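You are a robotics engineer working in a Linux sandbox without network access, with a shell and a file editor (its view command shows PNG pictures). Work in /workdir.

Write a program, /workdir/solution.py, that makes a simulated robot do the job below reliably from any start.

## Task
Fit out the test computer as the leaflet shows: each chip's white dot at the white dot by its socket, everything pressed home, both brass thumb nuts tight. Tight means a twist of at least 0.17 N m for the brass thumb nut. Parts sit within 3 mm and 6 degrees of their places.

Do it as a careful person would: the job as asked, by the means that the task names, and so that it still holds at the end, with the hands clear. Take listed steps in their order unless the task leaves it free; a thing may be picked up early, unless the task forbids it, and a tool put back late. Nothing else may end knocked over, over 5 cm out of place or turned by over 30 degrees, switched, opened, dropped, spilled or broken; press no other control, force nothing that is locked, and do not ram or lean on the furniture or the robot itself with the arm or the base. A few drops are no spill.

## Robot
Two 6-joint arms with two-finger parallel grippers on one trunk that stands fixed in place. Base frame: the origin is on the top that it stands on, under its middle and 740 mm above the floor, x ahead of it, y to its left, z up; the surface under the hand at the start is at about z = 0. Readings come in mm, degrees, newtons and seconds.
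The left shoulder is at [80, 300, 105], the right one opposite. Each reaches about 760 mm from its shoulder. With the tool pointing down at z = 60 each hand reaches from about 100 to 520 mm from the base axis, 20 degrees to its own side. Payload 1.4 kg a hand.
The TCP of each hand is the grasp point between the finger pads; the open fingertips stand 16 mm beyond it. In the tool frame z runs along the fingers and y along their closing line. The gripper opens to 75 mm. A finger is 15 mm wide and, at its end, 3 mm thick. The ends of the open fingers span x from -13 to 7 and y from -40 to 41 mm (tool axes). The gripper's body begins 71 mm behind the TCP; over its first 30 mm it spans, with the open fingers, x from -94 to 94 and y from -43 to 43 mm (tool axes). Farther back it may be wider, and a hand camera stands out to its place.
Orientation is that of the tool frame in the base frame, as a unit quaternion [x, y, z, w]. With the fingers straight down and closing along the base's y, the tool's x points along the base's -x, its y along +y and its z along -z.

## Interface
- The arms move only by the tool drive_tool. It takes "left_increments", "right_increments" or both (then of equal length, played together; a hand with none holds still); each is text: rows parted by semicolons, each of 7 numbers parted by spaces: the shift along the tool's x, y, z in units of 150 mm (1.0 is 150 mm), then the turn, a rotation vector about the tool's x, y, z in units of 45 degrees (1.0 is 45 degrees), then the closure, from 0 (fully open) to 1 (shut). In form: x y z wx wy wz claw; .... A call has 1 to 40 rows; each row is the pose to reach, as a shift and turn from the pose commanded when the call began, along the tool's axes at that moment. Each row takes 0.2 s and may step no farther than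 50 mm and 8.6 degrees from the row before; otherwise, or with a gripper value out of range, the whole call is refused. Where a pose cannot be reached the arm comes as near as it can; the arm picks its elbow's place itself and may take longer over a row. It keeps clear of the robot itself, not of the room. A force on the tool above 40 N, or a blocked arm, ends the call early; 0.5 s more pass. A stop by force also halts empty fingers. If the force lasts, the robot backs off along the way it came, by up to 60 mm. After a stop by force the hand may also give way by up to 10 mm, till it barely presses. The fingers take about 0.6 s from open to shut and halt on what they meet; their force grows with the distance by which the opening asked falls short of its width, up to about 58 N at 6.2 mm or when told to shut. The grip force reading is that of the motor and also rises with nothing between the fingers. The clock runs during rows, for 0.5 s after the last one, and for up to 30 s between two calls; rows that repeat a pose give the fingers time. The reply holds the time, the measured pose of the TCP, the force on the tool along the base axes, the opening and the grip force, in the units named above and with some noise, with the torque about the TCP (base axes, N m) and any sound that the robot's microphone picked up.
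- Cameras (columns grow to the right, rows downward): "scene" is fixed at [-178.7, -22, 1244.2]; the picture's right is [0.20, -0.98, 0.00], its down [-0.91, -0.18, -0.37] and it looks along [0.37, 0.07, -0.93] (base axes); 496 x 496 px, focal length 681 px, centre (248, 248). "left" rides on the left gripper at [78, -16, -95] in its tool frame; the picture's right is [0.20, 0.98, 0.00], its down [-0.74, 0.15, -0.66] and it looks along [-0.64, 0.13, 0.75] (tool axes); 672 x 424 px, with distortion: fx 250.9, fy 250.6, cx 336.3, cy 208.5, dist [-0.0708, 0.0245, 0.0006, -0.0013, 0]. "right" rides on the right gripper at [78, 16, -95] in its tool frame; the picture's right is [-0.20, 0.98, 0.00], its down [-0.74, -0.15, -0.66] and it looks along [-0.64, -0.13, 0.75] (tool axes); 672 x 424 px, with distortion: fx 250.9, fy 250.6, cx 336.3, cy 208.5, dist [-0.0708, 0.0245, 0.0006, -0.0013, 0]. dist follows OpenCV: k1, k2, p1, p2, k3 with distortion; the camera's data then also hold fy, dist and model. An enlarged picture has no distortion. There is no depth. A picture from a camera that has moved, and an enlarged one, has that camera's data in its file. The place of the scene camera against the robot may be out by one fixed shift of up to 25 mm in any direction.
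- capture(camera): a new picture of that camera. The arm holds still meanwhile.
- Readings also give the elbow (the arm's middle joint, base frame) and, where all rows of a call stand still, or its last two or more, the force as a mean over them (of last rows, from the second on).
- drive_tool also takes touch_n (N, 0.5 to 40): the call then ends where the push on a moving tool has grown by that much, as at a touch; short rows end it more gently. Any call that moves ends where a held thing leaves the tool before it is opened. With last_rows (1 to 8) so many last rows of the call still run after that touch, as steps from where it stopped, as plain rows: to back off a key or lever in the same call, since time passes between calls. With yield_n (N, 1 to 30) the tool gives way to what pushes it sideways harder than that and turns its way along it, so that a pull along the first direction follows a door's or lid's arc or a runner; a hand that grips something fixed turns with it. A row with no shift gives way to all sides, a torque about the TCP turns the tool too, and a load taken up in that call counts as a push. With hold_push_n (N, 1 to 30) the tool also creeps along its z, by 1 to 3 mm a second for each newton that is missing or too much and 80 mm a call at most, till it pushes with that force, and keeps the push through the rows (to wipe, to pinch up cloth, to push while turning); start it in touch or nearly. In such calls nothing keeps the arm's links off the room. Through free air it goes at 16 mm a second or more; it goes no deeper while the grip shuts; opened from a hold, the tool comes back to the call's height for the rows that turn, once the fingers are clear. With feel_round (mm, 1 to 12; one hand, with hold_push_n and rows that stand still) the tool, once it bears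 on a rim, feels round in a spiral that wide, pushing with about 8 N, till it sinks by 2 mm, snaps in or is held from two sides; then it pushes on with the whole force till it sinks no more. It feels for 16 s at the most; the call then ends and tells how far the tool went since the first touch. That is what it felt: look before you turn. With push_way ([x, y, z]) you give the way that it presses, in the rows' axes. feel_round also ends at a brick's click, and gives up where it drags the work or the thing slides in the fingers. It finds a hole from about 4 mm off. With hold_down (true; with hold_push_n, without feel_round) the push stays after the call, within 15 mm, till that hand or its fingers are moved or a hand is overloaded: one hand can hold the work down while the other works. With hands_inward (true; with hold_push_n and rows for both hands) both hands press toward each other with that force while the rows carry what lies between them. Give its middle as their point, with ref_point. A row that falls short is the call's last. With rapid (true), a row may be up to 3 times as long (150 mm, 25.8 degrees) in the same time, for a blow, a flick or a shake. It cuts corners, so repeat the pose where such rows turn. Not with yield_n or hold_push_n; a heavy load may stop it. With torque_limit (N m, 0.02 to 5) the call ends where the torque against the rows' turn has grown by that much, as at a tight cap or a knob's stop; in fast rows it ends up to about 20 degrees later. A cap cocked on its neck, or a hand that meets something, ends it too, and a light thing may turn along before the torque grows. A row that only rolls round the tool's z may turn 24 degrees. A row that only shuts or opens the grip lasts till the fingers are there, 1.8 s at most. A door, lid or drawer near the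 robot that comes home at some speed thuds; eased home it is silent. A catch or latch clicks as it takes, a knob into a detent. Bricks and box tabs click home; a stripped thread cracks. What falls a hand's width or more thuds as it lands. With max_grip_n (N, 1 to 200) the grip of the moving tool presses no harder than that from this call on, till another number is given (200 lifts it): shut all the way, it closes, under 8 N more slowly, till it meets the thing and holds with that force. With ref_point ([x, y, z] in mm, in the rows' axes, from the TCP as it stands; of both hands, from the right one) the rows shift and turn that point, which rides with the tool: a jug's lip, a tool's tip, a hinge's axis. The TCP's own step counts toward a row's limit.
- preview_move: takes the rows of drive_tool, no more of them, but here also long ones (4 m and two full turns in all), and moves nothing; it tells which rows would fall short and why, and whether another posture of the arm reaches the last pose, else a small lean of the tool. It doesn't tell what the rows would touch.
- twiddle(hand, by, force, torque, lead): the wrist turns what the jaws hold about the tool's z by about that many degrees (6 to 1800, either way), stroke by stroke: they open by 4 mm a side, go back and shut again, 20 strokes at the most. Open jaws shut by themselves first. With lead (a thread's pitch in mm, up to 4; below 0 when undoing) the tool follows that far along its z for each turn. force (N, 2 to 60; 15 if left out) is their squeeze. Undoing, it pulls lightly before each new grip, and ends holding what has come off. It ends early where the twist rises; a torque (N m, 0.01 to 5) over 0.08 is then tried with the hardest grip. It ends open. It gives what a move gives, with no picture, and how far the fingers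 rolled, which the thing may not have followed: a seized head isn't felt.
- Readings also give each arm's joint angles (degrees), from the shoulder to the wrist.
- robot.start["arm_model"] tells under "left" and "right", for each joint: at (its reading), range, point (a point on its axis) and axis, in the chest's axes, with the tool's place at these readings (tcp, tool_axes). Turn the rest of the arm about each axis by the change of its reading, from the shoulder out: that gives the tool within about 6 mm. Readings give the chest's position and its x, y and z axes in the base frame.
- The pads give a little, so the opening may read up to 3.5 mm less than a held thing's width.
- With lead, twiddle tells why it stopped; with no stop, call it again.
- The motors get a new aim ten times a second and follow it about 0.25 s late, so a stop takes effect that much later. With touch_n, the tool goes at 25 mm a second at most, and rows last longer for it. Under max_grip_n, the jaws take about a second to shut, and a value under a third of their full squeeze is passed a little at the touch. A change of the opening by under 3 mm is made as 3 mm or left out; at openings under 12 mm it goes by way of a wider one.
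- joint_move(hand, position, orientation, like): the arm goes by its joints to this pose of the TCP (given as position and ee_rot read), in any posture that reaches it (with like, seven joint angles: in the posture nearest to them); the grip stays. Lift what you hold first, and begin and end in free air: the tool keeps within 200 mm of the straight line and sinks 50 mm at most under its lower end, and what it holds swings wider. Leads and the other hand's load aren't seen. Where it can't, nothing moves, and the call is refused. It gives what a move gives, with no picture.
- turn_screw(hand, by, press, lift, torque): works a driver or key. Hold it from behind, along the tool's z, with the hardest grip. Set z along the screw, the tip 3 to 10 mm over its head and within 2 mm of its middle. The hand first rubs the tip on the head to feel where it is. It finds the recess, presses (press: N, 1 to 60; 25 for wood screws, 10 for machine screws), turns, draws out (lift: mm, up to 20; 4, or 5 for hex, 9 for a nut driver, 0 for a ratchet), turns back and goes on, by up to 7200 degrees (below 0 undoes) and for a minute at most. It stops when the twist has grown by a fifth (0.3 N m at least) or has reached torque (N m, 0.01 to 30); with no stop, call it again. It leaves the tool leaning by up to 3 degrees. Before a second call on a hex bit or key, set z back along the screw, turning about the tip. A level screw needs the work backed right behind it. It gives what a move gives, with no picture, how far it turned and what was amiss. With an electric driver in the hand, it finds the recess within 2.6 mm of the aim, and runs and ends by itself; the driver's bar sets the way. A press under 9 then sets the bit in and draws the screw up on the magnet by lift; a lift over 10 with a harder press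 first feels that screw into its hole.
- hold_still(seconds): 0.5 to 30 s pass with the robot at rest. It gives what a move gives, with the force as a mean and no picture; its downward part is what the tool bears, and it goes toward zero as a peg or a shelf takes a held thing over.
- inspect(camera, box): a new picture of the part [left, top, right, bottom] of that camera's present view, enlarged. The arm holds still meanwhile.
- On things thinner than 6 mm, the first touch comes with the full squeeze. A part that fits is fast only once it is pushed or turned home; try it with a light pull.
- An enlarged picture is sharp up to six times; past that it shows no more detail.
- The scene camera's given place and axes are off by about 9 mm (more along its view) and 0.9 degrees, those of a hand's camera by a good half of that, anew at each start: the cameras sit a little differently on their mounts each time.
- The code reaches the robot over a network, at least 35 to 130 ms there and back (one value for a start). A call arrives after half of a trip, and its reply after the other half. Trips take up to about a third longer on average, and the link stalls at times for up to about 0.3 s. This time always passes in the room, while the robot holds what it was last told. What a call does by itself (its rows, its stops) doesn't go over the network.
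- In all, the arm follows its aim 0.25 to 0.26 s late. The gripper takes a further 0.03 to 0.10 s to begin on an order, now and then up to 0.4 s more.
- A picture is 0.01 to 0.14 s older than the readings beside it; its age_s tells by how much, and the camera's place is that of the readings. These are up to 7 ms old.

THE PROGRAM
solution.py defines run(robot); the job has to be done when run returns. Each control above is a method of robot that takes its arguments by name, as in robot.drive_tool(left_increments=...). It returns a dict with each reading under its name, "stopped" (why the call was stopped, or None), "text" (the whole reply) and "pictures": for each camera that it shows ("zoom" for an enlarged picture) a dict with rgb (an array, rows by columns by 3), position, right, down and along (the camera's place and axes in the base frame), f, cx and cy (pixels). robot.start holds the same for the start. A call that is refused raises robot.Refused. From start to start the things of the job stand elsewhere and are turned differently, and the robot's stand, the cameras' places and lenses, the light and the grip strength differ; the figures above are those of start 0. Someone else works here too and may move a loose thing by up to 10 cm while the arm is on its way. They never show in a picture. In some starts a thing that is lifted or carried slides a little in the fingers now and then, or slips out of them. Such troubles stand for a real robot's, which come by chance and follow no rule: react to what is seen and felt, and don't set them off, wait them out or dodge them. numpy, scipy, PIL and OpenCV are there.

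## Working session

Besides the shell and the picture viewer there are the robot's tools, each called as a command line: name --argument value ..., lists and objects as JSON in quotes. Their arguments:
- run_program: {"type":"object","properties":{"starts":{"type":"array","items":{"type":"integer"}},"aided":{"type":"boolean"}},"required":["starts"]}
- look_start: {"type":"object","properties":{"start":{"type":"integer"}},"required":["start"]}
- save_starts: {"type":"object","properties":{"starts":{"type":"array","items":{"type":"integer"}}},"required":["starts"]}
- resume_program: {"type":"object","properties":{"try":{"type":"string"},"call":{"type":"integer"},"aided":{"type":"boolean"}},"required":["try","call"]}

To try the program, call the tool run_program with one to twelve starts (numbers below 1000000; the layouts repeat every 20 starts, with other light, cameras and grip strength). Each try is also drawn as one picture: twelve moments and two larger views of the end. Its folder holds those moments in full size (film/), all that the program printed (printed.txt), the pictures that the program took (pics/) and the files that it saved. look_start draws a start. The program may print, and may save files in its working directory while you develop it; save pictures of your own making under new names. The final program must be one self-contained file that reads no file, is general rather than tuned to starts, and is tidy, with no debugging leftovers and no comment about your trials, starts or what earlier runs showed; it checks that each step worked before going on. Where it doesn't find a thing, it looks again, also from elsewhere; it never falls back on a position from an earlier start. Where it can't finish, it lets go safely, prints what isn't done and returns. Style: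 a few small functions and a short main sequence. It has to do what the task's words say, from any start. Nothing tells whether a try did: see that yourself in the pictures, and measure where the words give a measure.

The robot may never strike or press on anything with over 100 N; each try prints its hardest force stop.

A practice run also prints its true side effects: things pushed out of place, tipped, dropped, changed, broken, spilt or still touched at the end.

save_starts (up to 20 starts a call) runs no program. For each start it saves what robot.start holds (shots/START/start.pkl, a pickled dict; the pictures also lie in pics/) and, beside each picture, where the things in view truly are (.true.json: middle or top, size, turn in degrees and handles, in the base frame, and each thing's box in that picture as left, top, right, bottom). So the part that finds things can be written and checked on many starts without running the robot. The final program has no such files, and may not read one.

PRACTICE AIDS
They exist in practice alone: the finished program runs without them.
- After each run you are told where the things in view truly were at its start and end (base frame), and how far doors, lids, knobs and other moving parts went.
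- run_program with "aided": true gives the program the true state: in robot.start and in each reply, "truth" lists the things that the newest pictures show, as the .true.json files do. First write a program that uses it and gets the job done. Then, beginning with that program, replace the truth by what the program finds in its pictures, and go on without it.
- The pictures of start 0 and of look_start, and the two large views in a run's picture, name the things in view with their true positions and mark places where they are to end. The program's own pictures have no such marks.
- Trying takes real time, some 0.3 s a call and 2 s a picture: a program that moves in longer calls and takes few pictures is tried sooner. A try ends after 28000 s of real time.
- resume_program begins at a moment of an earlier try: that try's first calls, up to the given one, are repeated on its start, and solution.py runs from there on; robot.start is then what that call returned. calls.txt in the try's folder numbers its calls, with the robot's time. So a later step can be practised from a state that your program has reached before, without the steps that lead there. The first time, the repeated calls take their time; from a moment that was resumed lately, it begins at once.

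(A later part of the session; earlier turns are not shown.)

```bash
cd /workdir && cat src/h_handle.py
```

```text
# ---------------------------------------------------------------- picking and carrying

@functools.cache
def grips(kind, by_ends):
    """Tool poses, in the part's frame, that take it from above by its sides or by its ends; and a cost for each."""
    tools, costs = [], []
    spots = [kind.middle] if by_ends else [(offset, kind.middle[1]) for offset in kind.offsets]
    tilts, bites = (0, -10, 10, 15, -20, 20, 24, 27, -30, 30, -38, -46), (kind.bite, (kind.bite + kind.height) / 2)
    for turn, tilt, (x, y), bite in itertools.product((0, 180), tilts, spots, bites):
        tool = flat(0, 0, 0, turn + 90 * by_ends) @ pose(turn=(0, 180 + tilt, 0))
        pad, tips = carry(tool, (1 - 6 * np.clip(tilt / 25, -1, 1), 0, 16)), carry(tool, [(7, 0, 16), (-5, 0, 16)])
        tools.append(flat(x - pad[0], y - pad[1], bite - tips[:, 2].min()) @ tool)
        costs.append(abs(tilt) / 10 + abs(x) / 8 + 6 * (bite > kind.bite))
    return np.array(tools), np.array(costs)


def lean(in_fuse):
    """The angle from a fuse's axis to the tool's, about their closing line."""
    return np.degrees(np.arctan2(in_fuse[..., 0, 2], -in_fuse[..., 2, 2]))


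def upright(in_fuse, tilt):
    """The tool's pose in a fuse's frame once the fuse has been swung till that angle is this tilt."""
    return FUSE_HEAD @ pose(turn=(0, lean(in_fuse) - tilt, 0)) @ inv(FUSE_HEAD) @ in_fuse


def hurdle(arm, tools, relief, opening):
    """For each row of tool poses: a cost for nearing things or the arm's limits; infinite where one of them can't be taken,
    or the first one can't be come at from above."""
    joints = arm.inverse(tools)
    slack = arm.slack(joints).min(1)
    cost = np.where(slack > 2, 8 / np.maximum(slack, 2) + np.maximum(60 - joints[:, 0, 2], 0) / 10, np.inf)
    for column in joints.transpose(1, 0, 2):
        rows = np.flatnonzero(np.isfinite(cost))
        if len(rows):
            depth = intrusion(arm, column[rows], relief, opening)
            cost[rows] += np.where(depth > 3, np.inf, 2 * depth) + np.maximum(6 - elbow_room(arm, column[rows], opening) / 3, 0) ** 2
    rows = np.flatnonzero(np.isfinite(cost))
    if len(rows):
        cost[rows[intrusion(arm, above(arm, joints[rows, 0], 65), relief, opening, wide=True) > 2]] = np.inf
    return cost


@dataclass
class Move:
    """A part's pose, as turned to suit the grip, and the pose to which that arm can carry it; the tool's pose on each."""
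    cost: float
    arm: Arm
    part: Part
    width: float
    start: np.ndarray
    grip: np.ndarray
    goal: np.ndarray
    hold: np.ndarray
    direct: bool = False


def descent(arm, tools):
    return np.stack([lifted(arm, tools, height) for height in (0, 12, 24)], -3)


def takings(arm, relief, part, skew):
    """Tool poses that take a part with the pads at this skew to its sides, its width between them, and the cost of each
    with the part either way round. The pads turn it till its sides or its ends lie against them."""
    by_ends, middle = skew > 45, flat(*part.kind.middle)
    takes = middle @ flat(0, 0, 0, skew - 90 * by_ends) @ inv(middle) @ grips(part.kind, by_ends)[0]
    width = abs(flat(0, 0, 0, skew)[:2, 1]) @ (part.kind.length, part.kind.width)
    costs = np.array([hurdle(arm, descent(arm, part.pose @ flat(0, 0, 0, turn) @ takes), relief, width + 10) for turn in part.kind.turns])
    return takes, width, costs + (3 * by_ends + abs(skew - 90 * by_ends) / 5 if width < OPENING - 15 else np.inf)


def awkward(cell, part):
    """A cost for taking a part where that has failed before, or a fuse that lies aslant."""
    return 8 * sum(norm(miss - part.pose[:3, 3]) < 12 for miss in cell.misses) + 15 * (part.kind is LYING_FUSE and part.pose[2, 2] < 0.98)


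def plan(cell, arm, relief, part, goal, kind=None, skew=0):
    """The best way for this arm to carry a part to a goal: a seat for that kind, else a place on the table."""
    (takes, width, taking), (puts, costs) = takings(arm, relief, part, skew), grips(part.kind, skew > 45)
    way = [flat(0, 0, height) for height in ((0, kind.depth + 3, kind.depth + 14) if kind else (0, 12, 24))]
    way += [flat(0, 0, kind.depth, -turn) for turn in (50, 100) if kind is NUT]
    way += [pose(turn=(0, tilt, 0)) for tilt in (-5, 5) if kind is FUSE and not skew]
    if kind is FUSE and part.kind is LYING_FUSE:
        rows, tilts = np.transpose(list(itertools.product(np.flatnonzero(costs < 6), range(-30, 31, 10))))
        takes, taking, swings = takes[rows], taking[:, rows], abs(lean(inv(LIE) @ takes[rows]) - tilts)
        puts = np.array([upright(inv(LIE) @ take, tilt) for take, tilt in zip(takes, tilts)])
        costs = np.where(swings < 90, swings / 20 + abs(tilts) / 8, np.inf)
    goals = [goal @ flat(0, 0, 0, turn) for turn in (kind or part.kind).turns]
    putting = np.array([hurdle(arm, end @ np.array(way) @ puts[:, None], relief, width + 6) for end in goals])
    total = costs + taking.min(0) + 2 * putting.min(0) + awkward(cell, part) + 3 * cell.setbacks * cell.chance.random(len(costs))
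    best = total.argmin()
    start = part.pose @ flat(0, 0, 0, part.kind.turns[taking[:, best].argmin()])
    return Move(total[best], arm, part, width, start, takes[best], goals[putting[:, best].argmin()], puts[best], kind is not None)


def cheapest(moves):
    return min(moves, key=lambda move: move.cost)


def free_places(cell, *arms):
    """Places on the table with room round them, those that suit these arms best first."""
    points = carry(cell.board.pose, AREA)
    points = points[(cell.relief().intrusion(points[:, None], 3) < MARGINS[3] + 1) & (points[:, 0] > 100)]
    stretch = np.max([abs(abs(points[:, 0] + 1j * points[:, 1] - arm.foot) - 340) for arm in arms], 0)
    return points[np.argsort(stretch)]


def resting_on(tool, point):
    """The tool's pose, shifted so that its shut fingertips rest on this point."""
    tips = carry(tool, list(itertools.product((7, -5), (-2.6, 2.6), (16,))))
    return pose(point - tips[tips[:, 2] < tips[:, 2].min() + 1].mean(0)) @ tool


def drags(cell, relief, part):
    """Moves that draw a loose part into the open under the shut fingertips, in a way that does not tip it."""
    kind, body, moves = part.kind, carry(part.pose, part.kind.skin), []
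    top = carry(part.pose, (*kind.middle, kind.height - 0.5))
    tilts = np.array(list(itertools.product(range(0, 360, 15), (-20, 0, 20), (-38, -20, 0, 15, 30))))
    tools = np.array([resting_on(flat(0, 0, 0, yaw) @ pose(turn=(bank, 0, 0)) @ pose(turn=(0, 180 + tilt, 0)), top) for yaw, bank, tilt in tilts])
    starts = [hurdle(arm, descent(arm, tools), relief, 0) + abs(tilts[:, 1:]).sum(1) / 15 for arm in cell.arms]
    for bearing, length in itertools.product(range(0, 360, 20), (35, 70)):
        shift = flat(0, 0, 0, bearing)[:3, 0] * length
        rubs = relief.intrusion(body + np.linspace(0, shift, 15)[:, None] + (0, 0, 1), 0)
        if rubs.max() > rubs[0] or any(2.2 * kind.height * abs(shift @ part.pose[:3, :2]) / length > (kind.length, kind.width)):
            continue
        goal = flat(*(part.pose[:2, 3] + shift[:2]), 0, heading(part.pose[:, 0]))
        after = min(takings(arm, relief, Part(kind, goal), 0)[2].min() for arm in cell.arms) + relief.intrusion(carry(goal, kind.skin), 2) / 4
        for arm, start in zip(cell.arms, starts):
            rows = np.argsort(start)[:30]
            costs = start[rows] + hurdle(arm, np.array([pose(shift * k / 3) for k in (1, 2, 3)]) @ tools[rows, None], relief, 0) / 2
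            grip = inv(part.pose) @ tools[rows[costs.argmin()]]
            moves.append(Move(3 + costs.min() + min(after, 16) / 2, arm, part, 0, part.pose, grip, pose(shift) @ part.pose, grip))
    return moves


def relays(cell, relief, part, kind, seat):
    """Moves that take a part to a place on the table from which it can get to its seat."""
    lifts = [(takings(arm, relief, part, skew)[2].min(), skew, arm)
             for arm in cell.arms for skew in ((0,) if kind is NUT else (0, -15, 15, -28, 28, -38, 38, 90, 75, 105, 60, 120))]
    lifts.sort(key=lambda lift: lift[0])
    moves = drags(cell, relief, part) if part.holder is None and lifts[0][0] + awkward(cell, part) > 8 else []
    for cost, skew, first in lifts[:4]:
        for second in cell.arms if np.isfinite(cost) else []:
            for place in free_places(cell, first, second)[:6]:
                options = [plan(cell, first, relief, part, flat(*place, yaw), None, skew) for yaw in range(0, 360 // len(part.kind.turns), 30)]
                for there in options:
                    if np.isfinite(there.cost):
                        there.cost += plan(cell, second, relief, Part(part.kind, there.goal), seat, kind).cost
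                if np.isfinite(cheapest(options).cost):
                    return moves + options
    return moves


def choose(cell, kind, seat):
    """The move that brings a part of this kind to its seat, or else nearer to it."""
    parts = [part for part in cell.parts if fitted_as(part) is kind and part.holder is not cell.board]
    reliefs = {part: cell.relief(part) for part in [part for part in parts if within(part, Thing(kind.shape, seat), 2).any()] or parts}
    moves = [plan(cell, arm, relief, part, seat, kind, 90 * (part.kind is FUSE)) for arm in cell.arms for part, relief in reliefs.items()]
    if moves and cheapest(moves).cost > 14 and kind not in (MEMORY, *CARDS):
        moves += [move for part, relief in reliefs.items() for move in relays(cell, relief, part, kind, seat)]
    if not moves:
        raise Trouble(f"no {kind.name} is in sight")
    if cheapest(moves).cost == np.inf:
        raise Lost(parts[cell.setbacks % len(parts)])
    return cheapest(moves)


def sight(cell, arm, anchor, points, doubt=(2, 2, 2, 0.6, 0.6, 0.6), least=0.45):
    """Looks at these points and learns from the anchor, a thing that stands still, where the tool truly is."""
    if arm.held:
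        arm.held.pose = arm.tool @ arm.held.in_hand
        points = [*points, *corners_of(arm.held, 4)]
    picture = arm.look(points)
    body = [anchor] + [part for part in cell.parts if part.holder is anchor is cell.board]
    found = fit(picture, body, arm.hand(picture) + cell.things(*body), doubt, flat(*np.mean(points, 0)), 8, 0.65 if anchor is cell.board else 0.85)
    if found.score < least:
        raise Lost(anchor)
    arm.drift, picture.pose = inv(found.motion) @ arm.drift, inv(found.motion) @ picture.pose
    return picture


def see_part(cell, arm, part, doubt):
    if part.holder is None:
        return sight(cell, arm, part, corners_of(part, 2.5 * doubt), (doubt, doubt, 2, 0.6, 0.6, doubt), 0.4)
    picture = sight(cell, arm, part.holder, corners_of(part, 15 + 15 * doubt), (doubt, doubt, 2, 0.6, 0.6, doubt / 2))
    play = PLAY[RACK] if part.holder.shape is RACK else (doubt, *PLAY[TRAY][1:])
    found = fit(picture, [part], arm.hand(picture) + cell.things(part), play, tries=6)
    if found.score > 0.35:
        part.pose = found.motion @ part.pose
    elif part.holder.shape is TRAY:
        raise Lost(part)


def between_pads(kind, in_hand):
    """The pose in the hand once the pads have centred and squared the part."""
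    axis, squared, centre = in_hand[:3, abs(in_hand[1, :2]).argmax()], np.eye(4), (*kind.middle, kind.bite)
    squared[:3, :3] = Rotation.align_vectors([(0, np.sign(axis[1]), 0)], [axis])[0].as_matrix() @ in_hand[:3, :3]
    squared[:3, 3] = carry(in_hand, centre) * (1, 0, 1) - carry(squared, centre)
    return squared


def see_held(cell, arm, picture):
    """The pose of the held part by this picture, allowing for a slide in the fingers."""
    part = arm.held
    part.pose = arm.tool @ part.in_hand
    others, pads = arm.hand(picture) + cell.things(part), arm.tool @ flat(0, 0, 12)
    firm = fit(picture, [part], others, (0.3, 0.7, 0.3, 1, 0.3, 1), pads, 4)
    slid = fit(picture, [part], others, (2, 0.7, 2.5, 1, 5, 1), pads, 10, 0.9)
    if slid.score > firm.score + 0.1:
        log("SLID", firm.score, slid.score)
        part.in_hand, firm = inv(arm.tool) @ slid.motion @ part.pose, slid
    part.pose = firm.motion @ part.pose


def approach(cell, move, opening):
    """Brings the hand by sight to just above its grip on the part. Tells the way up from there."""
    arm, part, grip = move.arm, move.part, move.grip
    part.pose = move.start
    cell.take_up(arm)
    arm.grip(opening)
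    cell.travel(arm, above(arm, arm.inverse(part.pose @ grip), 60))
    see_part(cell, arm, part, 5)
    arm.drift = cell.shift(part.holder or part, inv(arm.drift)) @ arm.drift
    way = descent(arm, part.pose @ grip)
    rise = (way[1] - way[0])[:3, 3] / 12
    arm.settle(way[1], tries=1)
    with contextlib.suppress(Lost):
        see_part(cell, arm, part, 1)
    arm.settle(pose(5 * rise) @ part.pose @ grip, within=0.8)
    return rise


def drag(cell, move):
    arm, shift = move.arm, (move.goal - move.start)[:3, 3]
    rise = approach(cell, move, 0)
    tools = [pose(shift * share) @ move.part.pose @ move.grip for share in np.linspace(0, 1, 15)]
    arm.slide(-6 * rise, 2)
    arm.follow(tools, 4)
    log("dragged", gap(tools[-1], arm.tool), arm.force, truth(move.part.kind.name.split()[-1]))
    arm.slide((0, 0, 40))
    look_for(cell, move.part, move.goal[:3, 3])


def pick(cell, move):
    arm, part, grip = move.arm, move.part, move.grip
    way, relief = descent(arm, move.start @ grip)[None], cell.relief(part)
    cell.misses.append(move.start[:3, 3])
    rise = approach(cell, move, move.width + next((play - 4 for play in (32, 24) if hurdle(arm, way, relief, move.width + play)[0] < 2), 10))
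    arm.slide(-5 * rise, 2)
    with contextlib.suppress(Lost):
        see_part(cell, arm, part, 1)
    if norm(gap(arm.tool, part.pose @ grip)[:3]) > 6:
        raise Trouble(f"the fingers do not get round the {part.kind.name}")
    arm.grip(0, 50)
    log("gripped", gap(between_pads(part.kind, inv(arm.tool) @ part.pose), inv(grip)), arm.width)
    if not 0.15 * move.width < arm.width < move.width + 3:
        raise Lost(part)
    cell.misses.pop()
    arm.held, part.holder, part.in_hand = part, None, between_pads(part.kind, inv(arm.tool) @ part.pose)
    arm.slide(24 * rise)


def let_go(arm):
    part, arm.held = arm.held, None
    part.pose, part.grip, part.in_hand = arm.tool @ part.in_hand, inv(part.in_hand), None
    arm.grip(arm.width + 12)


def put_down(cell, arm, place):
    part = arm.held
    cell.travel(arm, arm.inverse(raised(place, 14) @ inv(part.in_hand)))
    arm.settle(raised(place, 7) @ inv(part.in_hand), tries=1)
    arm.slide((0, 0, -12), 2)
    let_go(arm)
    part.pose = place
    arm.slide((0, 0, 25))
```

```bash
cd /workdir && cat src/i_seat.py src/j_main.py; cat dev.py core.py res.sh
```

```text
# ---------------------------------------------------------------- seating

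NUDGES = (0, 0), (0, 0), (0, 0.7), (0, -0.7), (0.9, 0), (-0.9, 0)


def see_board(cell, arm, seat):
    """An enlarged picture of a seat; where the board does not show well in it, a wider one."""
    def around(span):
        return carry(seat, list(itertools.product((-span, span), (10 - span, span - 10), (0, PCB - seat[2, 3]))))

    with contextlib.suppress(Lost):
        return sight(cell, arm, cell.board, around(40))
    sight(cell, arm, cell.board, around(120), (12, 12, 3, 1, 1, 4))
    return sight(cell, arm, cell.board, around(40), least=0.3)


def stand_up(cell, arm, tilt):
    """Swings a fuse that was picked up lying till it hangs upright from the tilted fingers: held lightly, it is wiped up along a post."""
    part, angle = arm.held, lean(inv(arm.held.in_hand)) - tilt
    side, reach, hold = np.sign(angle), FUSE_HEAD[2, 3] * abs(np.sin(np.radians(angle))), upright(inv(part.in_hand), tilt)
    way = np.array([flat(side * away, 0, height) for away, height in ((reach + 8, -14), (reach + 4, -24), (0, 0), (12, 8))])
    walls = np.array([cell.board.pose @ flat(*post, 60, yaw) @ flat(side * 6.9, 0) for post in POSTS for yaw in range(30, 360, 60)])
    wall = walls[hurdle(arm, walls[:, None] @ way @ hold, cell.relief(), arm.width).argmin()]
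    cell.travel(arm, arm.inverse(wall @ way[0] @ hold))
    see_held(cell, arm, see_board(cell, arm, wall))
    hold = upright(inv(part.pose) @ arm.tool, tilt)
    arm.settle(wall @ way[1] @ hold, within=1)
    arm.grip(0, 3)
    aways = []
    for push in range(9, 45, 3):
        arm.follow([wall @ flat(side * (reach - push), 0, min(push - 30, 2)) @ hold])
        aways.append(side * (inv(wall) @ arm.tool @ inv(hold))[0, 3])
        log("wipe", push, (inv(wall) @ arm.tool @ inv(hold))[:3, 3], arm.force, arm.reply[arm.side + "_grasp_force"], arm.width, [t for t in truth("fuse") if t[1][0] > 30])
        if sum(away < 2.5 for away in aways) > 2:
            break
    arm.grip(0, 50)
    arm.follow([wall @ flat(side * (aways[-1] - 3), 0, 2) @ hold])
    picture = see_board(cell, arm, wall)
    rest = wall @ flat(0, 0, (inv(wall) @ arm.tool @ inv(hold))[2, 3])
    found = fit(picture, [Thing(FUSE.shape, rest)], arm.hand(picture) + cell.things(part), (0.15, 1.5, 2, 1, 1, 1), rest @ FUSE_HEAD, 8)
    part.in_hand = inv(arm.tool) @ found.motion @ rest
    log("stood", lean(inv(part.in_hand)), gap(inv(hold), part.in_hand), found.score, [t for t in truth("fuse") if t[1][0] > 30])
    arm.slide(wall[:3, :3] @ way[3, :3, 3])


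def line_up(cell, arm, goal):
    """Brings the held part to this pose by sight."""
    part = arm.held
    for within in (0.7, 0.7, 0.8, 0.9, 1.1, 1.5, 2.5):
        see_held(cell, arm, see_board(cell, arm, goal))
        feet = corners_of(part)[::2]
        miss = carry(goal @ inv(part.pose), feet) - feet
        log("miss", gap(part.pose, goal), "in hand", gap(arm.tool @ part.in_hand, part.pose))
        if norm(miss * (1, 1, 0.25), axis=1).max() < within:
            return
        arm.settle(goal @ inv(part.pose) @ arm.tool, carry(inv(arm.tool), feet), 0.55, 4)
    raise Trouble(f"the {part.kind.name} can't be lined up")


def proud(part, seat):
    """How far the higher end of a part stands out of its seat."""
    ends = part.shape.bounds[0, :, :1] * (1, 0, 0)
    return carry(inv(seat) @ part.pose, ends)[:, 2].max()


def insert(cell, arm, seat):
    """Lets the held part down into its seat and pushes it in. Where it lands on the rim, it tries a little beside."""
    part, kind = arm.held, arm.held.kind
    for nudge in NUDGES:
        line_up(cell, arm, seat @ flat(*nudge, kind.depth + 4.5))
        arm.slide((0, 0, -proud(part, seat) - 2), 2)
        for force in (kind.push, kind.push + 7) if kind.push else (3,):
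            arm.press(force, part.in_hand[:3, 3])
            if kind.depth < 3:
                return
            see_held(cell, arm, see_board(cell, arm, seat))
            log("pushed", force, proud(part, seat), gap(seat, part.pose), arm.force)
            if proud(part, seat) < 0.7:
                return
        if proud(part, seat) < max(kind.home, 2.5):
            return
        arm.slide((0, 0, kind.depth + 8))
    raise Trouble(f"the {kind.name} does not go in")


def start_nut(cell, arm, seat):
    """Sets the held nut on its stud and gives it a first turn, till it stays there under a light pull."""
    nut, yaws = arm.held, np.arange(0, -91, -7.5)
    for nudge in (0, 0, 1.5, -1.5, 3, -3):
        line_up(cell, arm, seat @ flat(nudge, 0, NUT.depth + 4.5))
        tools = np.array([seat @ flat(nudge, 0, NUT.depth - 1, yaw) @ inv(nut.pose) @ arm.tool for yaw in yaws])
        arm.slide((0, 0, NUT.depth - 1 - proud(nut, seat)), 2)
        arm.follow(tools, 4)
        arm.follow(raised(tools[-1:], 11))
        see_held(cell, arm, see_board(cell, arm, seat))
        log("pushed", -4, proud(nut, seat), gap(seat, nut.pose), truth("nut"))
        if proud(nut, seat) < NUT.depth + 1:
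            arm.follow(tools[-1:])
            return
        arm.follow(raised(tools[::-1], 11))
    raise Trouble("the thumb nut does not take")


def press_top(cell, arm, part, seat, force):
    """Presses on the middle of a part with the shut fingertips."""
    top = np.array([0, 0, part.kind.height + 5])
    tool = resting_on(part.grip, top)
    arm.grip(0, 30)
    if norm(gap(arm.tool, seat @ tool)[:3]) > 45:
        cell.travel(arm, arm.inverse(raised(seat @ tool, 20)))
        see_board(cell, arm, seat)
    arm.settle(seat @ tool, tries=2)
    arm.slide((0, 0, -9), 2)
    arm.press(force, carry(inv(tool), top))
    arm.slide((0, 0, 30))


def see_seated(cell, arm, part, seat, doubt=(0.4, 0.4, 2, 1, 1, 0.4)):
    """Looks at a part that has been let go at its seat. Tells how well it shows there."""
    part.pose = seat
    picture = see_board(cell, arm, seat)
    found = fit(picture, [part], arm.hand(picture) + cell.things(part), doubt, tries=6)
    part.pose = found.motion @ seat
    log("seen at seat", found.score, proud(part, seat), gap(seat, part.pose))
    return found.score


def check_seated(cell, arm, part, seat):
    """How far a part stands out of its seat; where it does not show well, it is looked at from elsewhere."""
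    for _ in range(4):
        if see_seated(cell, arm, part, seat) > 0.4:
            return proud(part, seat)
        cell.look_elsewhere(arm, carry(seat, (0, 0, part.kind.height / 2)))
    raise Lost(part)


def press_home(cell, arm, part, seat):
    arm.slide((0, 0, 25))
    height = check_seated(cell, arm, part, seat)
    for force in (29, 33) if part.kind in (*CHIPS, SINK) else ():
        press_top(cell, arm, part, seat, force)
        height = check_seated(cell, arm, part, seat)
        if height < 0.6:
            break
    if height > part.kind.home:
        raise Trouble(f"the {part.kind.name} is not home")


def tighten(arm, tools, idle):
    """Turns through these poses with the full grip, a little at a time. Tells whether the twist has risen enough."""
    arm.grip(0)
    twists = []
    for first in range(0, len(tools) - 2, 2):
        arm.follow(tools[first:first + 3], 1)
        twists.append(arm.twist - idle)
        log("tighten", first, twists[-1] > 0.24, idle, twists[-1], arm.width, arm.reply[arm.side + "_grasp_force"], gap(tools[first + 2], arm.tool), truth("nut"))
        if twists[-1] > 0.24 or sum(twist > 0.15 for twist in twists) > 2:
            return arm.width > 0.8 * NUT.width
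    return False


def screw_on(cell, arm, nut, seat):
    """Runs a nut that is on its stud down with light strokes, and tightens it till the twist has risen in two grips."""
    def tools(angles, height):
        return np.array([seat @ flat(0, 0, height, yaw) @ nut.grip for yaw in angles])

    yaws, heights, idle, tight = np.arange(-202.5, 203, 7.5), [NUT.depth - 1.5], [], 0
    free = np.isfinite(hurdle(arm, np.stack([tools(yaws, 0), tools(yaws, 8)], 1), cell.relief(nut), NUT.width + 11))
    stroke = yaws[(yaws > yaws[~free & (yaws < -90)].max(initial=-999)) & (yaws < yaws[~free & (yaws > 0)].min(initial=999))]
    log("stroke", stroke[0], stroke[-1])
    while tight < 2:
        if len(idle) > 4000 / np.ptp(stroke):
            raise Trouble("the thumb nut does not get tight")
        arm.follow(tools(stroke, heights[-1]))
        if see_seated(cell, arm, nut, raised(seat, heights[-1]), (0.3, 0.3, 1.5, 0.3, 0.3, 0.1)) < 0.25:
            raise Lost(nut)
        heights.append(max(proud(nut, seat), 0))
        arm.settle(tools(stroke[-1:], heights[-1])[0], tries=2)
        if len(idle) < 2 or 0.7 < heights[-1] < heights[-4:][0] - 0.4:
            arm.grip(0, 15)
            arm.follow(tools(stroke[::-1], heights[-1]), 1)
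            log("ran", heights[-1], arm.width, arm.twist, truth("nut"))
        else:
            tight += tighten(arm, tools(stroke[::-1], heights[-1]), np.median(idle))
        idle.append(arm.twist)
        arm.grip(NUT.width + 11)
    arm.slide((0, 0, 25))


# ---------------------------------------------------------------- the job

def set_up(cell):
    score, cell.board.pose = find_board(cell.scene, [], (300, 100), 450, (10, 10, 0.3, 0.1, 0.1, 4))
    if score < 0.2:
        cell.scene = Picture(cell.robot.capture(camera="scene")["pictures"]["scene"])
        score, cell.board.pose = find_board(cell.scene, [], (300, 100), 450, (10, 10, 0.3, 0.1, 0.1, 4))
    if cell.board.pose is None:
        raise Trouble("the board is not in sight")
    for arm in cell.arms:
        cell.calibrate(arm)
    cell.take_up(cell.arms[0])
    survey(cell, lambda: not missing(cell), cell.board.pose[:3, 3])


def fetch(cell, kind, place):
    """Gets a part of this kind into the hand that can seat it. Tells its place, as turned to suit the grip."""
    for _ in range(5):
        move = choose(cell, kind, cell.board.pose @ place)
        log("MOVE", kind.name, move.arm.side, move.direct, "grip" if move.width else "DRAG", move.cost, gap(np.eye(4), move.start), (move.goal - move.start)[:2, 3], "tilt", turn_of(flat(0, 0, 0, 90 - heading(move.grip[:, 1])) @ move.grip @ pose(turn=(0, 180, 0)))[1], move.grip[:3, 3])
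        (pick if move.width else drag)(cell, move)
        if move.direct:
            if move.part.kind is LYING_FUSE:
                move.part.kind, move.part.in_hand = FUSE, move.part.in_hand @ LIE
                stand_up(cell, move.arm, lean(move.hold))
            return inv(cell.board.pose) @ move.goal
        if move.width:
            put_down(cell, move.arm, move.goal)
    raise Trouble(f"the {kind.name} can't be brought to its seat")


def bring(cell, kind, place):
    """Holds a part of this kind over its place: the one in the hand, if it is bound for there. Tells the arm, the part and its seat."""
    if cell.active.held and (cell.bound_for is None or norm(gap(cell.bound_for, place)[:3]) > 1):
        set_aside(cell, cell.active)
    if not cell.active.held:
        cell.bound_for = None
        cell.bound_for = fetch(cell, kind, place)
    arm, part, seat = cell.active, cell.active.held, cell.board.pose @ cell.bound_for
    cell.travel(arm, arm.inverse(raised(seat, kind.depth + 14) @ inv(part.in_hand)))
    return arm, part, seat


def needs_regrip(cell, place):
    """Whether there is no room at this place for a hand that holds a fuse by its sides, and none stands ready to be taken by its faces."""
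    seat, relief = cell.board.pose @ place, cell.relief()
    room = min(plan(cell, arm, relief, Part(FUSE, raised(seat, 20)), seat, FUSE).cost for arm in cell.arms)
    return room > 18 and not any(part.kind is FUSE for part in cell.parts)


def fit_part(cell, kind, place):
    arm, part, seat = bring(cell, kind, place)
    (start_nut if kind is NUT else insert)(cell, arm, seat)
    let_go(arm)
    (screw_on if kind is NUT else press_home)(cell, arm, part, seat)
    part.holder = cell.board
    return part


def set_aside(cell, arm):
    """Puts the held part down on the table. One that can't stand there is forgotten."""
    part, relief = arm.held, cell.relief()
    places = np.array([flat(*place, yaw) for place in free_places(cell, arm)[:12] for yaw in range(0, 360, 30)])
    costs = hurdle(arm, np.array([raised(places, height) for height in (0, 14)]).swapaxes(0, 1) @ inv(part.in_hand), relief, arm.width + 12)
    put_down(cell, arm, places[costs.argmin()])
    if part.kind in (FUSE, MEMORY, *CARDS):
        cell.parts.remove(part)


def find_board_again(cell, arm):
    for _ in range(6):
        cell.look_elsewhere(arm, cell.board.pose[:3, 3], (300, 380))
        picture = arm.look(corners_of(cell.board, 120))
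        score, place = find_board(picture, arm.hand(picture), cell.board.pose[:2, 3], 220, (4, 4, 2, 0.6, 0.6, 4))
        if score > 0.45:
            cell.shift(cell.board, place @ inv(cell.board.pose))
            return
    raise Trouble("the board is not in sight")


def recover(cell, trouble):
    """Backs off, frees the hand unless it is worth another try, and looks for whatever is no longer where it was."""
    arm, gone = cell.active, getattr(trouble, "thing", None)
    around = arm.tool[:3, 3]
    if arm.held and arm.width < 0.15 * arm.held.kind.width:
        gone, arm.held = arm.held, None
    if not arm.held:
        arm.grip(max(arm.width, 12) + 10)
    arm.drive(arm.sweep([above(arm, arm.joints, 25)], 4))
    if gone is cell.board:
        return find_board_again(cell, arm)
    if arm.held and arm.held.kind in (MEMORY, *CARDS):
        return
    if arm.held:
        set_aside(cell, arm)
    look_for(cell, gone, around)


def do_step(cell, kind, place):
    for cell.setbacks in range(6):
        try:
            if place is FUSE_PLACES[0] and needs_regrip(cell, place):
                fit_part(cell, kind, FUSE_PLACES[1]).holder = None
            return fit_part(cell, kind, place)
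        except (Trouble, cell.robot.Refused) as trouble:
            log("TROUBLE", repr(trouble)[:80])
            with contextlib.suppress(Trouble, cell.robot.Refused):
                recover(cell, trouble)
    raise Trouble(f"the {kind.name} can't be fitted")


def stand_back(cell):
    arm = cell.active
    with contextlib.suppress(Trouble, cell.robot.Refused):
        if arm.held:
            set_aside(cell, arm)
    with contextlib.suppress(Trouble, cell.robot.Refused):
        arm.grip(max(arm.width, 30))
        cell.park(arm)


def run(robot):
    cell, left = Cell(robot), list(SEATS)
    try:
        set_up(cell)
        while left:
            do_step(cell, *left[0])
            left.pop(0)
        print("Done: every part is home and both thumb nuts are tight.")
    except (Trouble, robot.Refused) as trouble:
        print(f"Stopped: {trouble}. Not fitted: {', '.join(kind.name for kind, _ in left)}.")
    if cell.board.pose is not None:
        stand_back(cell)
"""development harness: wraps the robot, logs every fit"""
import core, io, traceback
from core import *
G=core.__dict__
def shape_names():
    return _shape_names()
@functools.cache
def _shape_names():
    N={}
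    for k,v in G.items():
        if isinstance(v,(Shape,G.get('Kind',Shape))): N[id(v)]=(k,)
        if hasattr(v,'shape') and isinstance(v.shape,Shape): N[id(v.shape)]=(k,'shape')
        if k in('FINGERS','CARDS','COVER'):
            for kk,vv in (enumerate(v.values()) if k=='COVER' else v.items() if isinstance(v,dict) else enumerate(v)):
                N[id(vv)]=(k,'[]',kk)
                if hasattr(vv,'shape'): N[id(vv.shape)]=(k,'[]s',kk)
    return N
class Pk(pickle.Pickler):
    def __init__(s,f): super().__init__(f); s.N=shape_names()
    def persistent_id(s,o):
        if isinstance(o,Robot): return ('robot',)
        if type(o).__name__=='Picture' and not getattr(o,'_raw',0): return ('pic',getattr(o,'call',0),getattr(o,'cam','left'),o.pose,o.given,getattr(o,'tint',1.0))
        return s.N.get(id(o))
class Un(pickle.Unpickler):
    def __init__(s,f,run,robot=None): super().__init__(f); s.run=run; s.robot=robot; s.cache={}
    def persistent_load(s,p):
        if p[0]=='robot': return s.robot
        if p[0]=='pic': return LazyPic(s.run,*p[1:]) if s.robot is None else LazyPic(s.run,*p[1:]).get()
        v=G[p[0]]
        if p[0]=='COVER': v=list(v.values())
        return v if len(p)==1 else v.shape if p[1]=='shape' else v[p[2]] if p[1]=='[]' else v[p[2]].shape
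@functools.cache
def pic_index(run): return [(f[:-5]+'.png',json.load(open(f))) for f in sorted(glob.glob(f'{run}/pics/*_*.json')) if 'true' not in f]
def pic_file(run,cam,given,call):
    if not call:
        f=f'{run}/pics/000_{cam}.png'
        return f if os.path.exists(f) else sorted(glob.glob(f"/workdir/runs/*_start{run.split('_start')[1]}/pics/000_{cam}.png"))[0]
    L=[(f,d) for f,d in pic_index(run) if f.endswith(cam+'.png') and abs(np.array(d['position'])-given[:3,3]).max()<.01 and abs(np.array(d['along'])-given[:3,2]).max()<2e-4]
    if isinstance(call,tuple): L=[(f,d) for f,d in L if (d['f'],d['cx'],d['cy'],d.get('age_s'))==call[1:]]
    if not L:
        for other in sorted(glob.glob(f"/workdir/runs/*_start{run.split('_start')[1]}"))[::-1]:
            if os.path.basename(other)<os.path.basename(run): return pic_file(other,cam,given,call)
    return L[0][0]
class LazyPic:
    def __init__(s,*a): s.a=a; s.call=a[1]
    def get(s):
        run,call,cam,P,given,tint=s.a; f=pic_file(run,cam,given,call)
        d=json.load(open(f[:-4]+'.json')); d['rgb']=cv2.imread(f)[...,::-1].copy(); p=Picture(d,tint); p.pose,p.given=P,given; p.call,p.cam,p.tint=call,cam,tint; return p
def dump(o,f):
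    with open(f,'wb') as h: Pk(h).dump(o)
def undump(run,f,robot=None): return Un(open(f'{run}/{f}','rb'),run,robot).load()
class Robot:
    def __init__(s,r): s.r=r; s.start=r.start; s.Refused=r.Refused; s.n=0; s.p=0; s.t=0; s.real=0; s.truth=r.start.get('truth')
    def __getattr__(s,name):
        def call(**kw):
            t=time.time(); s.n+=1; s.p+=1+(name=='inspect'); o=getattr(s.r,name)(**kw); s.real+=time.time()-t; s.t=o.get('t',s.t); s.last=o
            for c,p in o.get('pictures',{}).items(): p['call'],p['cam']=(s.n,p['f'],p['cx'],p['cy'],p.get('age_s')),c
            if o.get('truth'): s.truth=o['truth']
            if o.get('stopped') or 'out of reach' in o.get('text','') or (name in ('twiddle',) or 'feel_round' in kw) or 'ound' in o.get('text',''):
                log('  REPLY',name,{k:v for k,v in kw.items() if 'incr' not in k},'|',o.get('stopped'),'|',' / '.join(l for l in o['text'].split('\n') if not any(l.strip().startswith(w) for w in SKIP))[:420])
            return o
        return call
SKIP=('t:','left_','right_','chest','stopped')
ROBOT=[None]; FITS=[]
def log(*a): R=ROBOT[0]; out('%4d %6.0f'%(R.n,R.t) if R else '',*a)
G['log']=log
_init=Picture.__init__
def init(s,data,tint=1.0):
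    _init(s,data,tint); s.call=data.get('call',0); s.cam=data.get('cam','scene' if data['rgb'].shape[1]==496 else 'left'); s.tint=tint
Picture.__init__=init
_fit=fit
def name_of(t): return getattr(getattr(t,'kind',None),'name',None) or (shape_names().get(id(t.shape)) or ('?',))[0]
def fit(picture,things,others,doubt,frame=None,tries=1,enough=0.75):
    t=time.time(); f=_fit(picture,things,others,doubt,frame,tries,enough)
    if ROBOT[0] and not (sys._getframe(1).f_code.co_name=='find_stock' and f.score<0.5):
        cp=lambda L:[Thing(x.shape,x.pose.copy()) for x in L]
        FITS.append(dict(pic=picture,things=cp(things),others=cp(others),doubt=doubt,frame=frame,tries=tries,enough=enough,motion=f.motion,score=f.score,count=f.count,name=name_of(things[0]),by=sys._getframe(1).f_code.co_name))
        log('   fit#%d'%(len(FITS)-1),FITS[-1]['by'],FITS[-1]['name'],'%.2f n=%d'%(f.score,f.count),gap(things[0].pose,f.motion@things[0].pose).round(1),'%.1fs'%(time.time()-t))
        FITS[-1]['pic']=light(picture)
    return f
def light(p):
    q=Picture.__new__(Picture); q.__dict__={k:v for k,v in p.__dict__.items() if k not in('log','rgb')}; return q
G['fit']=fit
CELL=[None]; _cinit=Cell.__init__
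def cinit(s,*a): _cinit(s,*a); CELL[0]=s
Cell.__init__=cinit
_route=route
def route(arm,goal,relief,load=None):
    try: return _route(arm,goal,relief,load)
    except Trouble: log('NO ROUTE',arm.side,arm.joints+arm.offsets,goal); raise
G['route']=route
DRIVES=[]; _drive=Arm.drive
def drive(s,path,**kw):
    ok=_drive(s,path,**kw); DRIVES.append(dict(n=ROBOT[0].n,side=s.side,told=s.inverse(s.told),joints=s.joints,force=s.force,torque=np.array(s.reply[s.side+'_wrist_torque']),kw=kw,ok=ok,offsets=s.offsets.copy())); held_truth(s); return ok
Arm.drive=drive
LASTH=[None]
def held_truth(a):
    p=a.held
    if not p or not ROBOT[0].truth: LASTH[0]=None; return
    P=a.forward(a.joints+a.offsets); c=carry(P@p.in_hand,(p.kind.shape.bounds[:,0].min(0)+p.kind.shape.bounds[:,1].max(0))/2)
    T=[t for t in ROBOT[0].truth if p.kind.name.split()[0].lower() in t['name'] and norm(t['centre']-c)<40 and 'holder' not in t['name'] and 'rack' not in t['name']]
    if T:
        t=min(T,key=lambda t:norm(t['centre']-c)); log('      held',(t['centre']-c).round(0),'tilt',t['tilt'],'est %.0f'%np.degrees(np.arccos((P@p.in_hand)[2,2])),'w',a.width,'F',a.force)
def truth(name):
    return [(t['centre'],t['foot_top_z'],t['yaw'],t['tilt']) for t in (ROBOT[0].truth or []) if name in t['name']]
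G['truth']=truth
def checkpoint(): dump(CELL[0],'cell_%d.pkl'%ROBOT[0].n); log('CHECKPOINT')
def resume(robot,run,n):
    run='/workdir/runs/'+run; robot.n=n; cell=CELL[0]=undump(run,'cell_%d.pkl'%n,robot)
    cell.misses=[]; cell.searched=getattr(cell,'searched',set()); cell.bound_for=None; cell.setbacks=0; cell.chance=np.random.default_rng(0)
    for a in cell.arms: a.read(robot.start); a.drift=getattr(a,'drift',np.eye(4))
    return cell
def side_view(cell,arm,name):
    other=cell.arms[arm is cell.arms[0]]; part=arm.held
    T=flat(270,-110 if arm.side=='right' else 110,135)@pose(turn=(0,170,0)); cell.travel(arm,arm.inverse(T)); part.pose=arm.tool@part.in_hand
    target=carry(part.pose,(0,0,part.kind.height/3)); J,st=viewpoints(other,target,(260,),Relief(cell.things(part)+[Thing(ROOM,cell.board.pose)])); C=other.forward(J)@other.mount
    k=np.argmax(abs((C[:,:3,3]-target)@part.pose[:3,1])/norm(C[:,:3,3]-target,axis=1)-norm(C[:,:3,3]-target,axis=1)/1000)
    home=other.inverse(other.told); other.drive(other.sweep([J[k]-other.offsets])); p=other.look(corners_of(part,20)); dump((light(p),part,arm.fingers(arm.tool)),name+'.pkl'); other.drive(other.sweep([home]))
def harness(robot,body):
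    R=ROBOT[0]=Robot(robot); t=time.time(); c=time.process_time()
    try: body(R)
    except Exception: s=traceback.format_exc(); log(s); print(s[-700:])
    finally:
        dump(FITS,'fits.pkl'); dump(DRIVES,'drives.pkl'); dump(CELL[0],'cell.pkl'); print('calls',R.n,'robot s %.0f real %.0f (in calls %.0f) cpu %.0f'%(R.t,time.time()-t,R.real,time.process_time()-c))
def show(run,idx,cols=3,size=(560,354),crop=False,f='/workdir/v/a.png',refit=False):
    F=undump(run,'fits.pkl'); ims=[]
    for i in idx:
        d=F[i]; p=d['pic'].get(); m,s=d['motion'],d['score']
        if refit: r=_fit(p,d['things'],d['others'],d['doubt'],d['frame'],d['tries'],d['enough']); m,s=r.motion,r.score
        ims.append(label(overlay(p,[Thing(t.shape,m@t.pose) for t in d['things']],d['others'],2 if size[0]>680 or crop else 1,crop),f"#{i} c{p.call[0] if p.call else 0} {d['name']} {s:.2f}"))
    sheet(ims,cols,f,size)
def true_pose(t):
    c=np.array(t['centre']); return flat(c[0],c[1],t['foot_top_z'][0],t['yaw'])
KINDS={'processor chip':PROCESSOR,'video chip':VIDEO,'test rom chip':ROM,'clock chip':CLOCK,'heat sink':SINK,'blade fuse':FUSE,'memory module':MEMORY,'red plug-in card':CARDS[0],'yellow plug-in card':CARDS[1],'blue plug-in card':CARDS[2],'card clamp bar':BAR,'brass thumb nut':NUT}
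def setup6(robot,arms=('left',)):
    cell=Cell(robot); cell.board.pose=find_board(cell.scene,[],(300,100),450,(10,10,.3,.1,.1,4))[1]
    for arm in cell.arms:
        if arm.side in arms:
            cell.calibrate(arm)
            if len(arms)>1: park(cell,arm)
    C=cell.board.pose@inv(flat(315,30,0,-90))@flat(0,2)
    return parts6(cell)
def parts6(cell):
    C=cell.board.pose@inv(flat(315,30,0,-90))@flat(0,2)
    tray,rack=cell.holders=[Thing(TRAY,C@flat(248,262,0,-93)@flat(6.5,23.7)),Thing(RACK,C@flat(240,-208,0,-89)@flat(2.5,0))]
    L=[(PROCESSOR,flat(203,226,11.5,-93)),(VIDEO,flat(295,262,11.5,87)),(ROM,flat(251,290,11.5,-93)),(ROM,flat(207,300,11.5,87)),(CLOCK,flat(248,222,11.5,-93)),(SINK,flat(459,330,0,49)),(BAR,flat(451,63,0,92)),(NUT,flat(456,-52)),(NUT,flat(434,-195))]
    L+=[(LYING_FUSE,flat(x,y,0,a+90)@flat(-8.3,0)) for x,y,a in ((151,112,65),(147,27,143))]
    cell.parts=[Part(k,C@T,tray if i<5 else None) for i,(k,T) in enumerate(L)]
    cell.parts+=[Part(MEMORY,rack.pose@pose((0,-95+28*k,7.5),(2,0,0)),rack) for k in range(4)]+[Part(CARDS[c],rack.pose@pose((0,25+34*k,7.5),(1.5,0,0)),rack) for k,c in enumerate((0,2,1))]
    return cell
def park(cell,arm): cell.travel(arm,np.array([0,-20,85,70,90,0.]))
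def show2(items,cols=4,size=(500,316),crop=True):
    ims=[]
    for run,i in items:
        run=glob.glob(f'/workdir/runs/{run}')[0]; d=fits_of(run)[i]; p=d['pic'].get()
        im=overlay(p,[Thing(t.shape,d['motion']@t.pose) for t in d['things']],d['others'],2 if crop else 1,crop)
        k=min(size[0]/im.shape[1],size[1]/im.shape[0]); ims.append(label(cv2.resize(im,None,fx=k,fy=k,interpolation=cv2.INTER_AREA if k<1 else cv2.INTER_CUBIC),f"{run.split('start')[1]}#{i} {d['name']} {d['score']:.2f}"))
    sheet(ims,cols)
@functools.cache
def fits_of(run): return undump(run,'fits.pkl')
import glob,os,sys
exec(compile(''.join(open(f).read() for f in sorted(glob.glob('/workdir/src/[a-z]_*.py'))),'/workdir/all.py','exec'))
import pickle,json,time
np.set_printoptions(precision=2,suppress=True,linewidth=200)
def loadpic(f):
    p=json.load(open(f[:-4]+'.json')); p['rgb']=cv2.imread(f)[...,::-1].copy(); return mkpic(p)
def mkpic(p):
    p=dict(p)
    if 'dist' in p:
        K=np.array([[p['f'],0,p['cx']-.5],[0,p['fy'],p['cy']-.5],[0,0,1]]);K2=K.copy();K2[1,1]=p['f']
        p['rgb']=cv2.undistort(p['rgb'],K,np.array(p['dist']),None,K2)
    return Picture(p)
def overlay(pic,things,others=[],s=1,crop=False,im=None):
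    if im is None: im=cv2.resize(pic.rgb[...,::-1],None,fx=s,fy=s,interpolation=cv2.INTER_CUBIC)
    e=visible_edges(pic,things,others,1500)
    if len(e.points):
        px,n,off,st=edge_evidence(pic,e,e.points,e.tangents,1)
        for (u,v),g in zip(px,st.max(1)):
            u,v=int((u+.5)*s),int((v+.5)*s); im[v:v+1+(s>1),u:u+1+(s>1)]=(0,255,255) if g>0.2 else (0,0,255)
        if crop:
            a=np.maximum((px.min(0)-25)*s,0).astype(int);b=((px.max(0)+25)*s).astype(int); im=im[a[1]:b[1],a[0]:b[0]]
    return im
def sheet(ims,cols,f='/workdir/v/a.png',size=None):
    if size: ims=[cv2.resize(i,None,fx=min(size[0]/i.shape[1],size[1]/i.shape[0]),fy=min(size[0]/i.shape[1],size[1]/i.shape[0]),interpolation=cv2.INTER_AREA) for i in ims]
    H=max(i.shape[0] for i in ims);W=max(i.shape[1] for i in ims)
    M=np.zeros((-(-len(ims)//cols)*H,cols*W,3),np.uint8)
    for k,i in enumerate(ims):
        r,c=divmod(k,cols); M[r*H:r*H+i.shape[0],c*W:c*W+i.shape[1]]=i
    cv2.imwrite(f,M)
def label(im,t):
    im=np.ascontiguousarray(im); cv2.putText(im,t,(3,14),0,0.5,(0,0,0),3); cv2.putText(im,t,(3,14),0,0.5,(255,255,255),1); return im
def out(*a): print(*a,file=open('log.txt','a'))
#!/bin/bash
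# res.sh RUN CALL [LAST_STEP]
sed "s/^RESUME=None/RESUME=('$1',$2)/; s/\[done:\]/[done:${3:-}]/" old/sol_full.py > solution.py
```

```bash
cd /workdir && cat old/sol_full.py summ.py lg.py ed.py t50.py; ls runs | tail -12; du -sh runs; df -h /workdir | tail -1
```

```text
import sys; sys.path.insert(0,'/workdir')
from dev import *
RESUME=None
def body(robot):
    if RESUME: cell=resume(robot,*RESUME)
    else: cell=Cell(robot); set_up(cell); checkpoint()
    done=sum(p.holder is cell.board for p in cell.parts)
    try:
        for k,(kind,place) in list(enumerate(SEATS))[done:]:
            log('STEP',k,kind.name); do_step(cell,kind,place); checkpoint(); done=k+1
    except Trouble as e: print('stopped',e); log('STOPPED',e)
    finally: print('steps done',done)
    stand_back(cell)
def run(robot): harness(robot,body)
import sys,glob,re
def num(l): return re.sub(r'(\d\.\d\d)\d+',r'\1',re.sub(r'\s+',' ',l)).replace('[ ','[')
for pat in sys.argv[1:]:
  for run in sorted(glob.glob('/workdir/runs/'+pat)):
    print('==',run.split('/')[-1]); cur=''
    for l in open(run+'/log.txt'):
        w=l.split()
        if len(w)<3: continue
        if w[2]=='STEP':
            if cur: print(cur)
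            cur=f'{w[0]} #{w[3]} {w[4][:5]}'
        elif not cur: continue
        elif w[2]=='MOVE': cur+=' %s%s t%.0f'%('L' if ' left ' in l else 'R','' if 'True' in l else '(DRAG)' if 'DRAG' in l else '(relay)',float(l.split('tilt')[1].split()[0]))
        elif w[2]=='miss': cur+='.'
        elif w[2]=='pushed': cur+=' p%s=%.1f'%(w[3],float(w[4]))
        elif w[2]=='seen': cur+=' s%.1f(%.2f)'%(float(w[6]),float(w[5]))
        elif w[2]=='SLID': cur+=' SLID'
        elif w[2]=='stood': cur+=' stood%.0f'%float(w[3])
        elif w[2]=='stroke': cur+=' stroke%s..%s'%(w[3],w[4])
        elif w[2]=='tighten': cur+=' T%.2f'%float(w[6])
        elif w[2]=='TROUBLE': cur+=' !!@%s %s'%(w[0],' '.join(w[3:]))
        elif w[2]=='REPLY': cur+=' <%s@%s>'%(l.split('|')[1].strip()[:30],w[0])
        elif w[2]=='NO': cur+=' NOROUTE@'+w[0]
        elif w[2]=='LOOKOUT': cur+=' look'
    print(cur)
import sys,re,glob
run=glob.glob('/workdir/runs/'+sys.argv[1])[0]; a,b=int(sys.argv[2]),int(sys.argv[3]); skip=sys.argv[4].split(',') if len(sys.argv)>4 else []
for l in open(run+'/log.txt'):
    w=l.split()
    if w and w[0].isdigit() and a<=int(w[0])<=b and not any(s in l for s in skip):
        l=re.sub(r'(\d\.\d\d)\d+',r'\1',re.sub(r'\s+',' ',' '.join([w[0]]+w[2:]))).replace('[ ','[').replace('. ',' ').replace('.]',']'); print(l[:200])
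def sub(f,*pairs):
    s=open('/workdir/src/'+f).read()
    for a,b in zip(pairs[::2],pairs[1::2]):
        assert a in s,(f,a)
        s=s.replace(a,b)
    open('/workdir/src/'+f,'w').write(s)
def swap(f,start,end,new):
    s=open('/workdir/src/'+f).read(); a=s.index(start); b=s.index(end,a) if end else len(s)
    open('/workdir/src/'+f,'w').write(s[:a]+new+s[b:])
from feas import *
def parts_of(arm,joints,relief,opening,wide):
    tools,(elbow,wrist,centre,motor)=arm.forward(joints),arm.links(joints)
    tips,rest=(np.concatenate([part[side]+(0,side*opening/2,0) for side in(-1,1)]) for part in(TIP_SKIN,FINGER_SKIN))
    fine,hand=placed(tools,tips),placed(tools,np.r_[rest,BODY_SKIN]); bones=np.stack([*np.linspace(elbow,wrist,5),centre,motor],1)
    d=[5*relief.intrusion(fine,2*wide),relief.intrusion(hand,1+wide),relief.intrusion(bones,3),(12 if wide else 1)-elbow_room(arm,joints,opening)]
    other=np.array([*[(arm.foot.real,arm.foot.imag,z) for z in(0,SHOULDER[1])],*arm.links(PARKED)[:3],*carry(arm.forward(PARKED),[(40,0,-100),(0,0,0)])])*(1,-1,1)
    d+=[np.max([78-distance(hand[:,::12],a,b) for a,b in zip(other,other[1:])],0),np.max([120-distance(bones,a,b) for a,b in zip(other,other[1:])],0)]
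    return np.maximum(np.array(d).T,0).round(0)
for run,n,side,start,goal,w in (('055_start0',241,1,[0.1,-19.82,85.06,69.83,90.02,0.05],[-69.48,52.54,43.5,54.64,51.65,-89.32],42),('055_start11',336,0,[-126.87,2.56,127.07,65.88,93.09,-9.77],[67.91,24.94,98.95,61.94,75.94,67.19],18)):
    cell=undump('runs/'+run,f'cell_{n}.pkl'); arm=cell.arms[side]; relief=cell.relief(); print(run,arm.limits.tolist())
    for name,J in (('start',start),('goal',goal)):
        J=np.array(J); print(name,arm.forward(J)[:3,3])
        for way in detours(arm,J)[::1]:
            W=[J,*way]; P=np.concatenate([np.linspace(a,b,12) for a,b in zip(W,W[1:])]); far=norm(arm.forward(P)[:,:3,3]-arm.forward(J)[:3,3],axis=1)>45
            print('   ',way[-1].round(0),parts_of(arm,P[~far],relief,w,0).max(0),parts_of(arm,P[far],relief,w,1).max(0) if far.any() else '')
055_start0
055_start10
055_start11
055_start15
055_start19
055_start9
056_start0
056_start10
056_start11
056_start15
056_start19
056_start9
3.3G	runs
/dev/vda        252G  4.8G   77G   6% /
```

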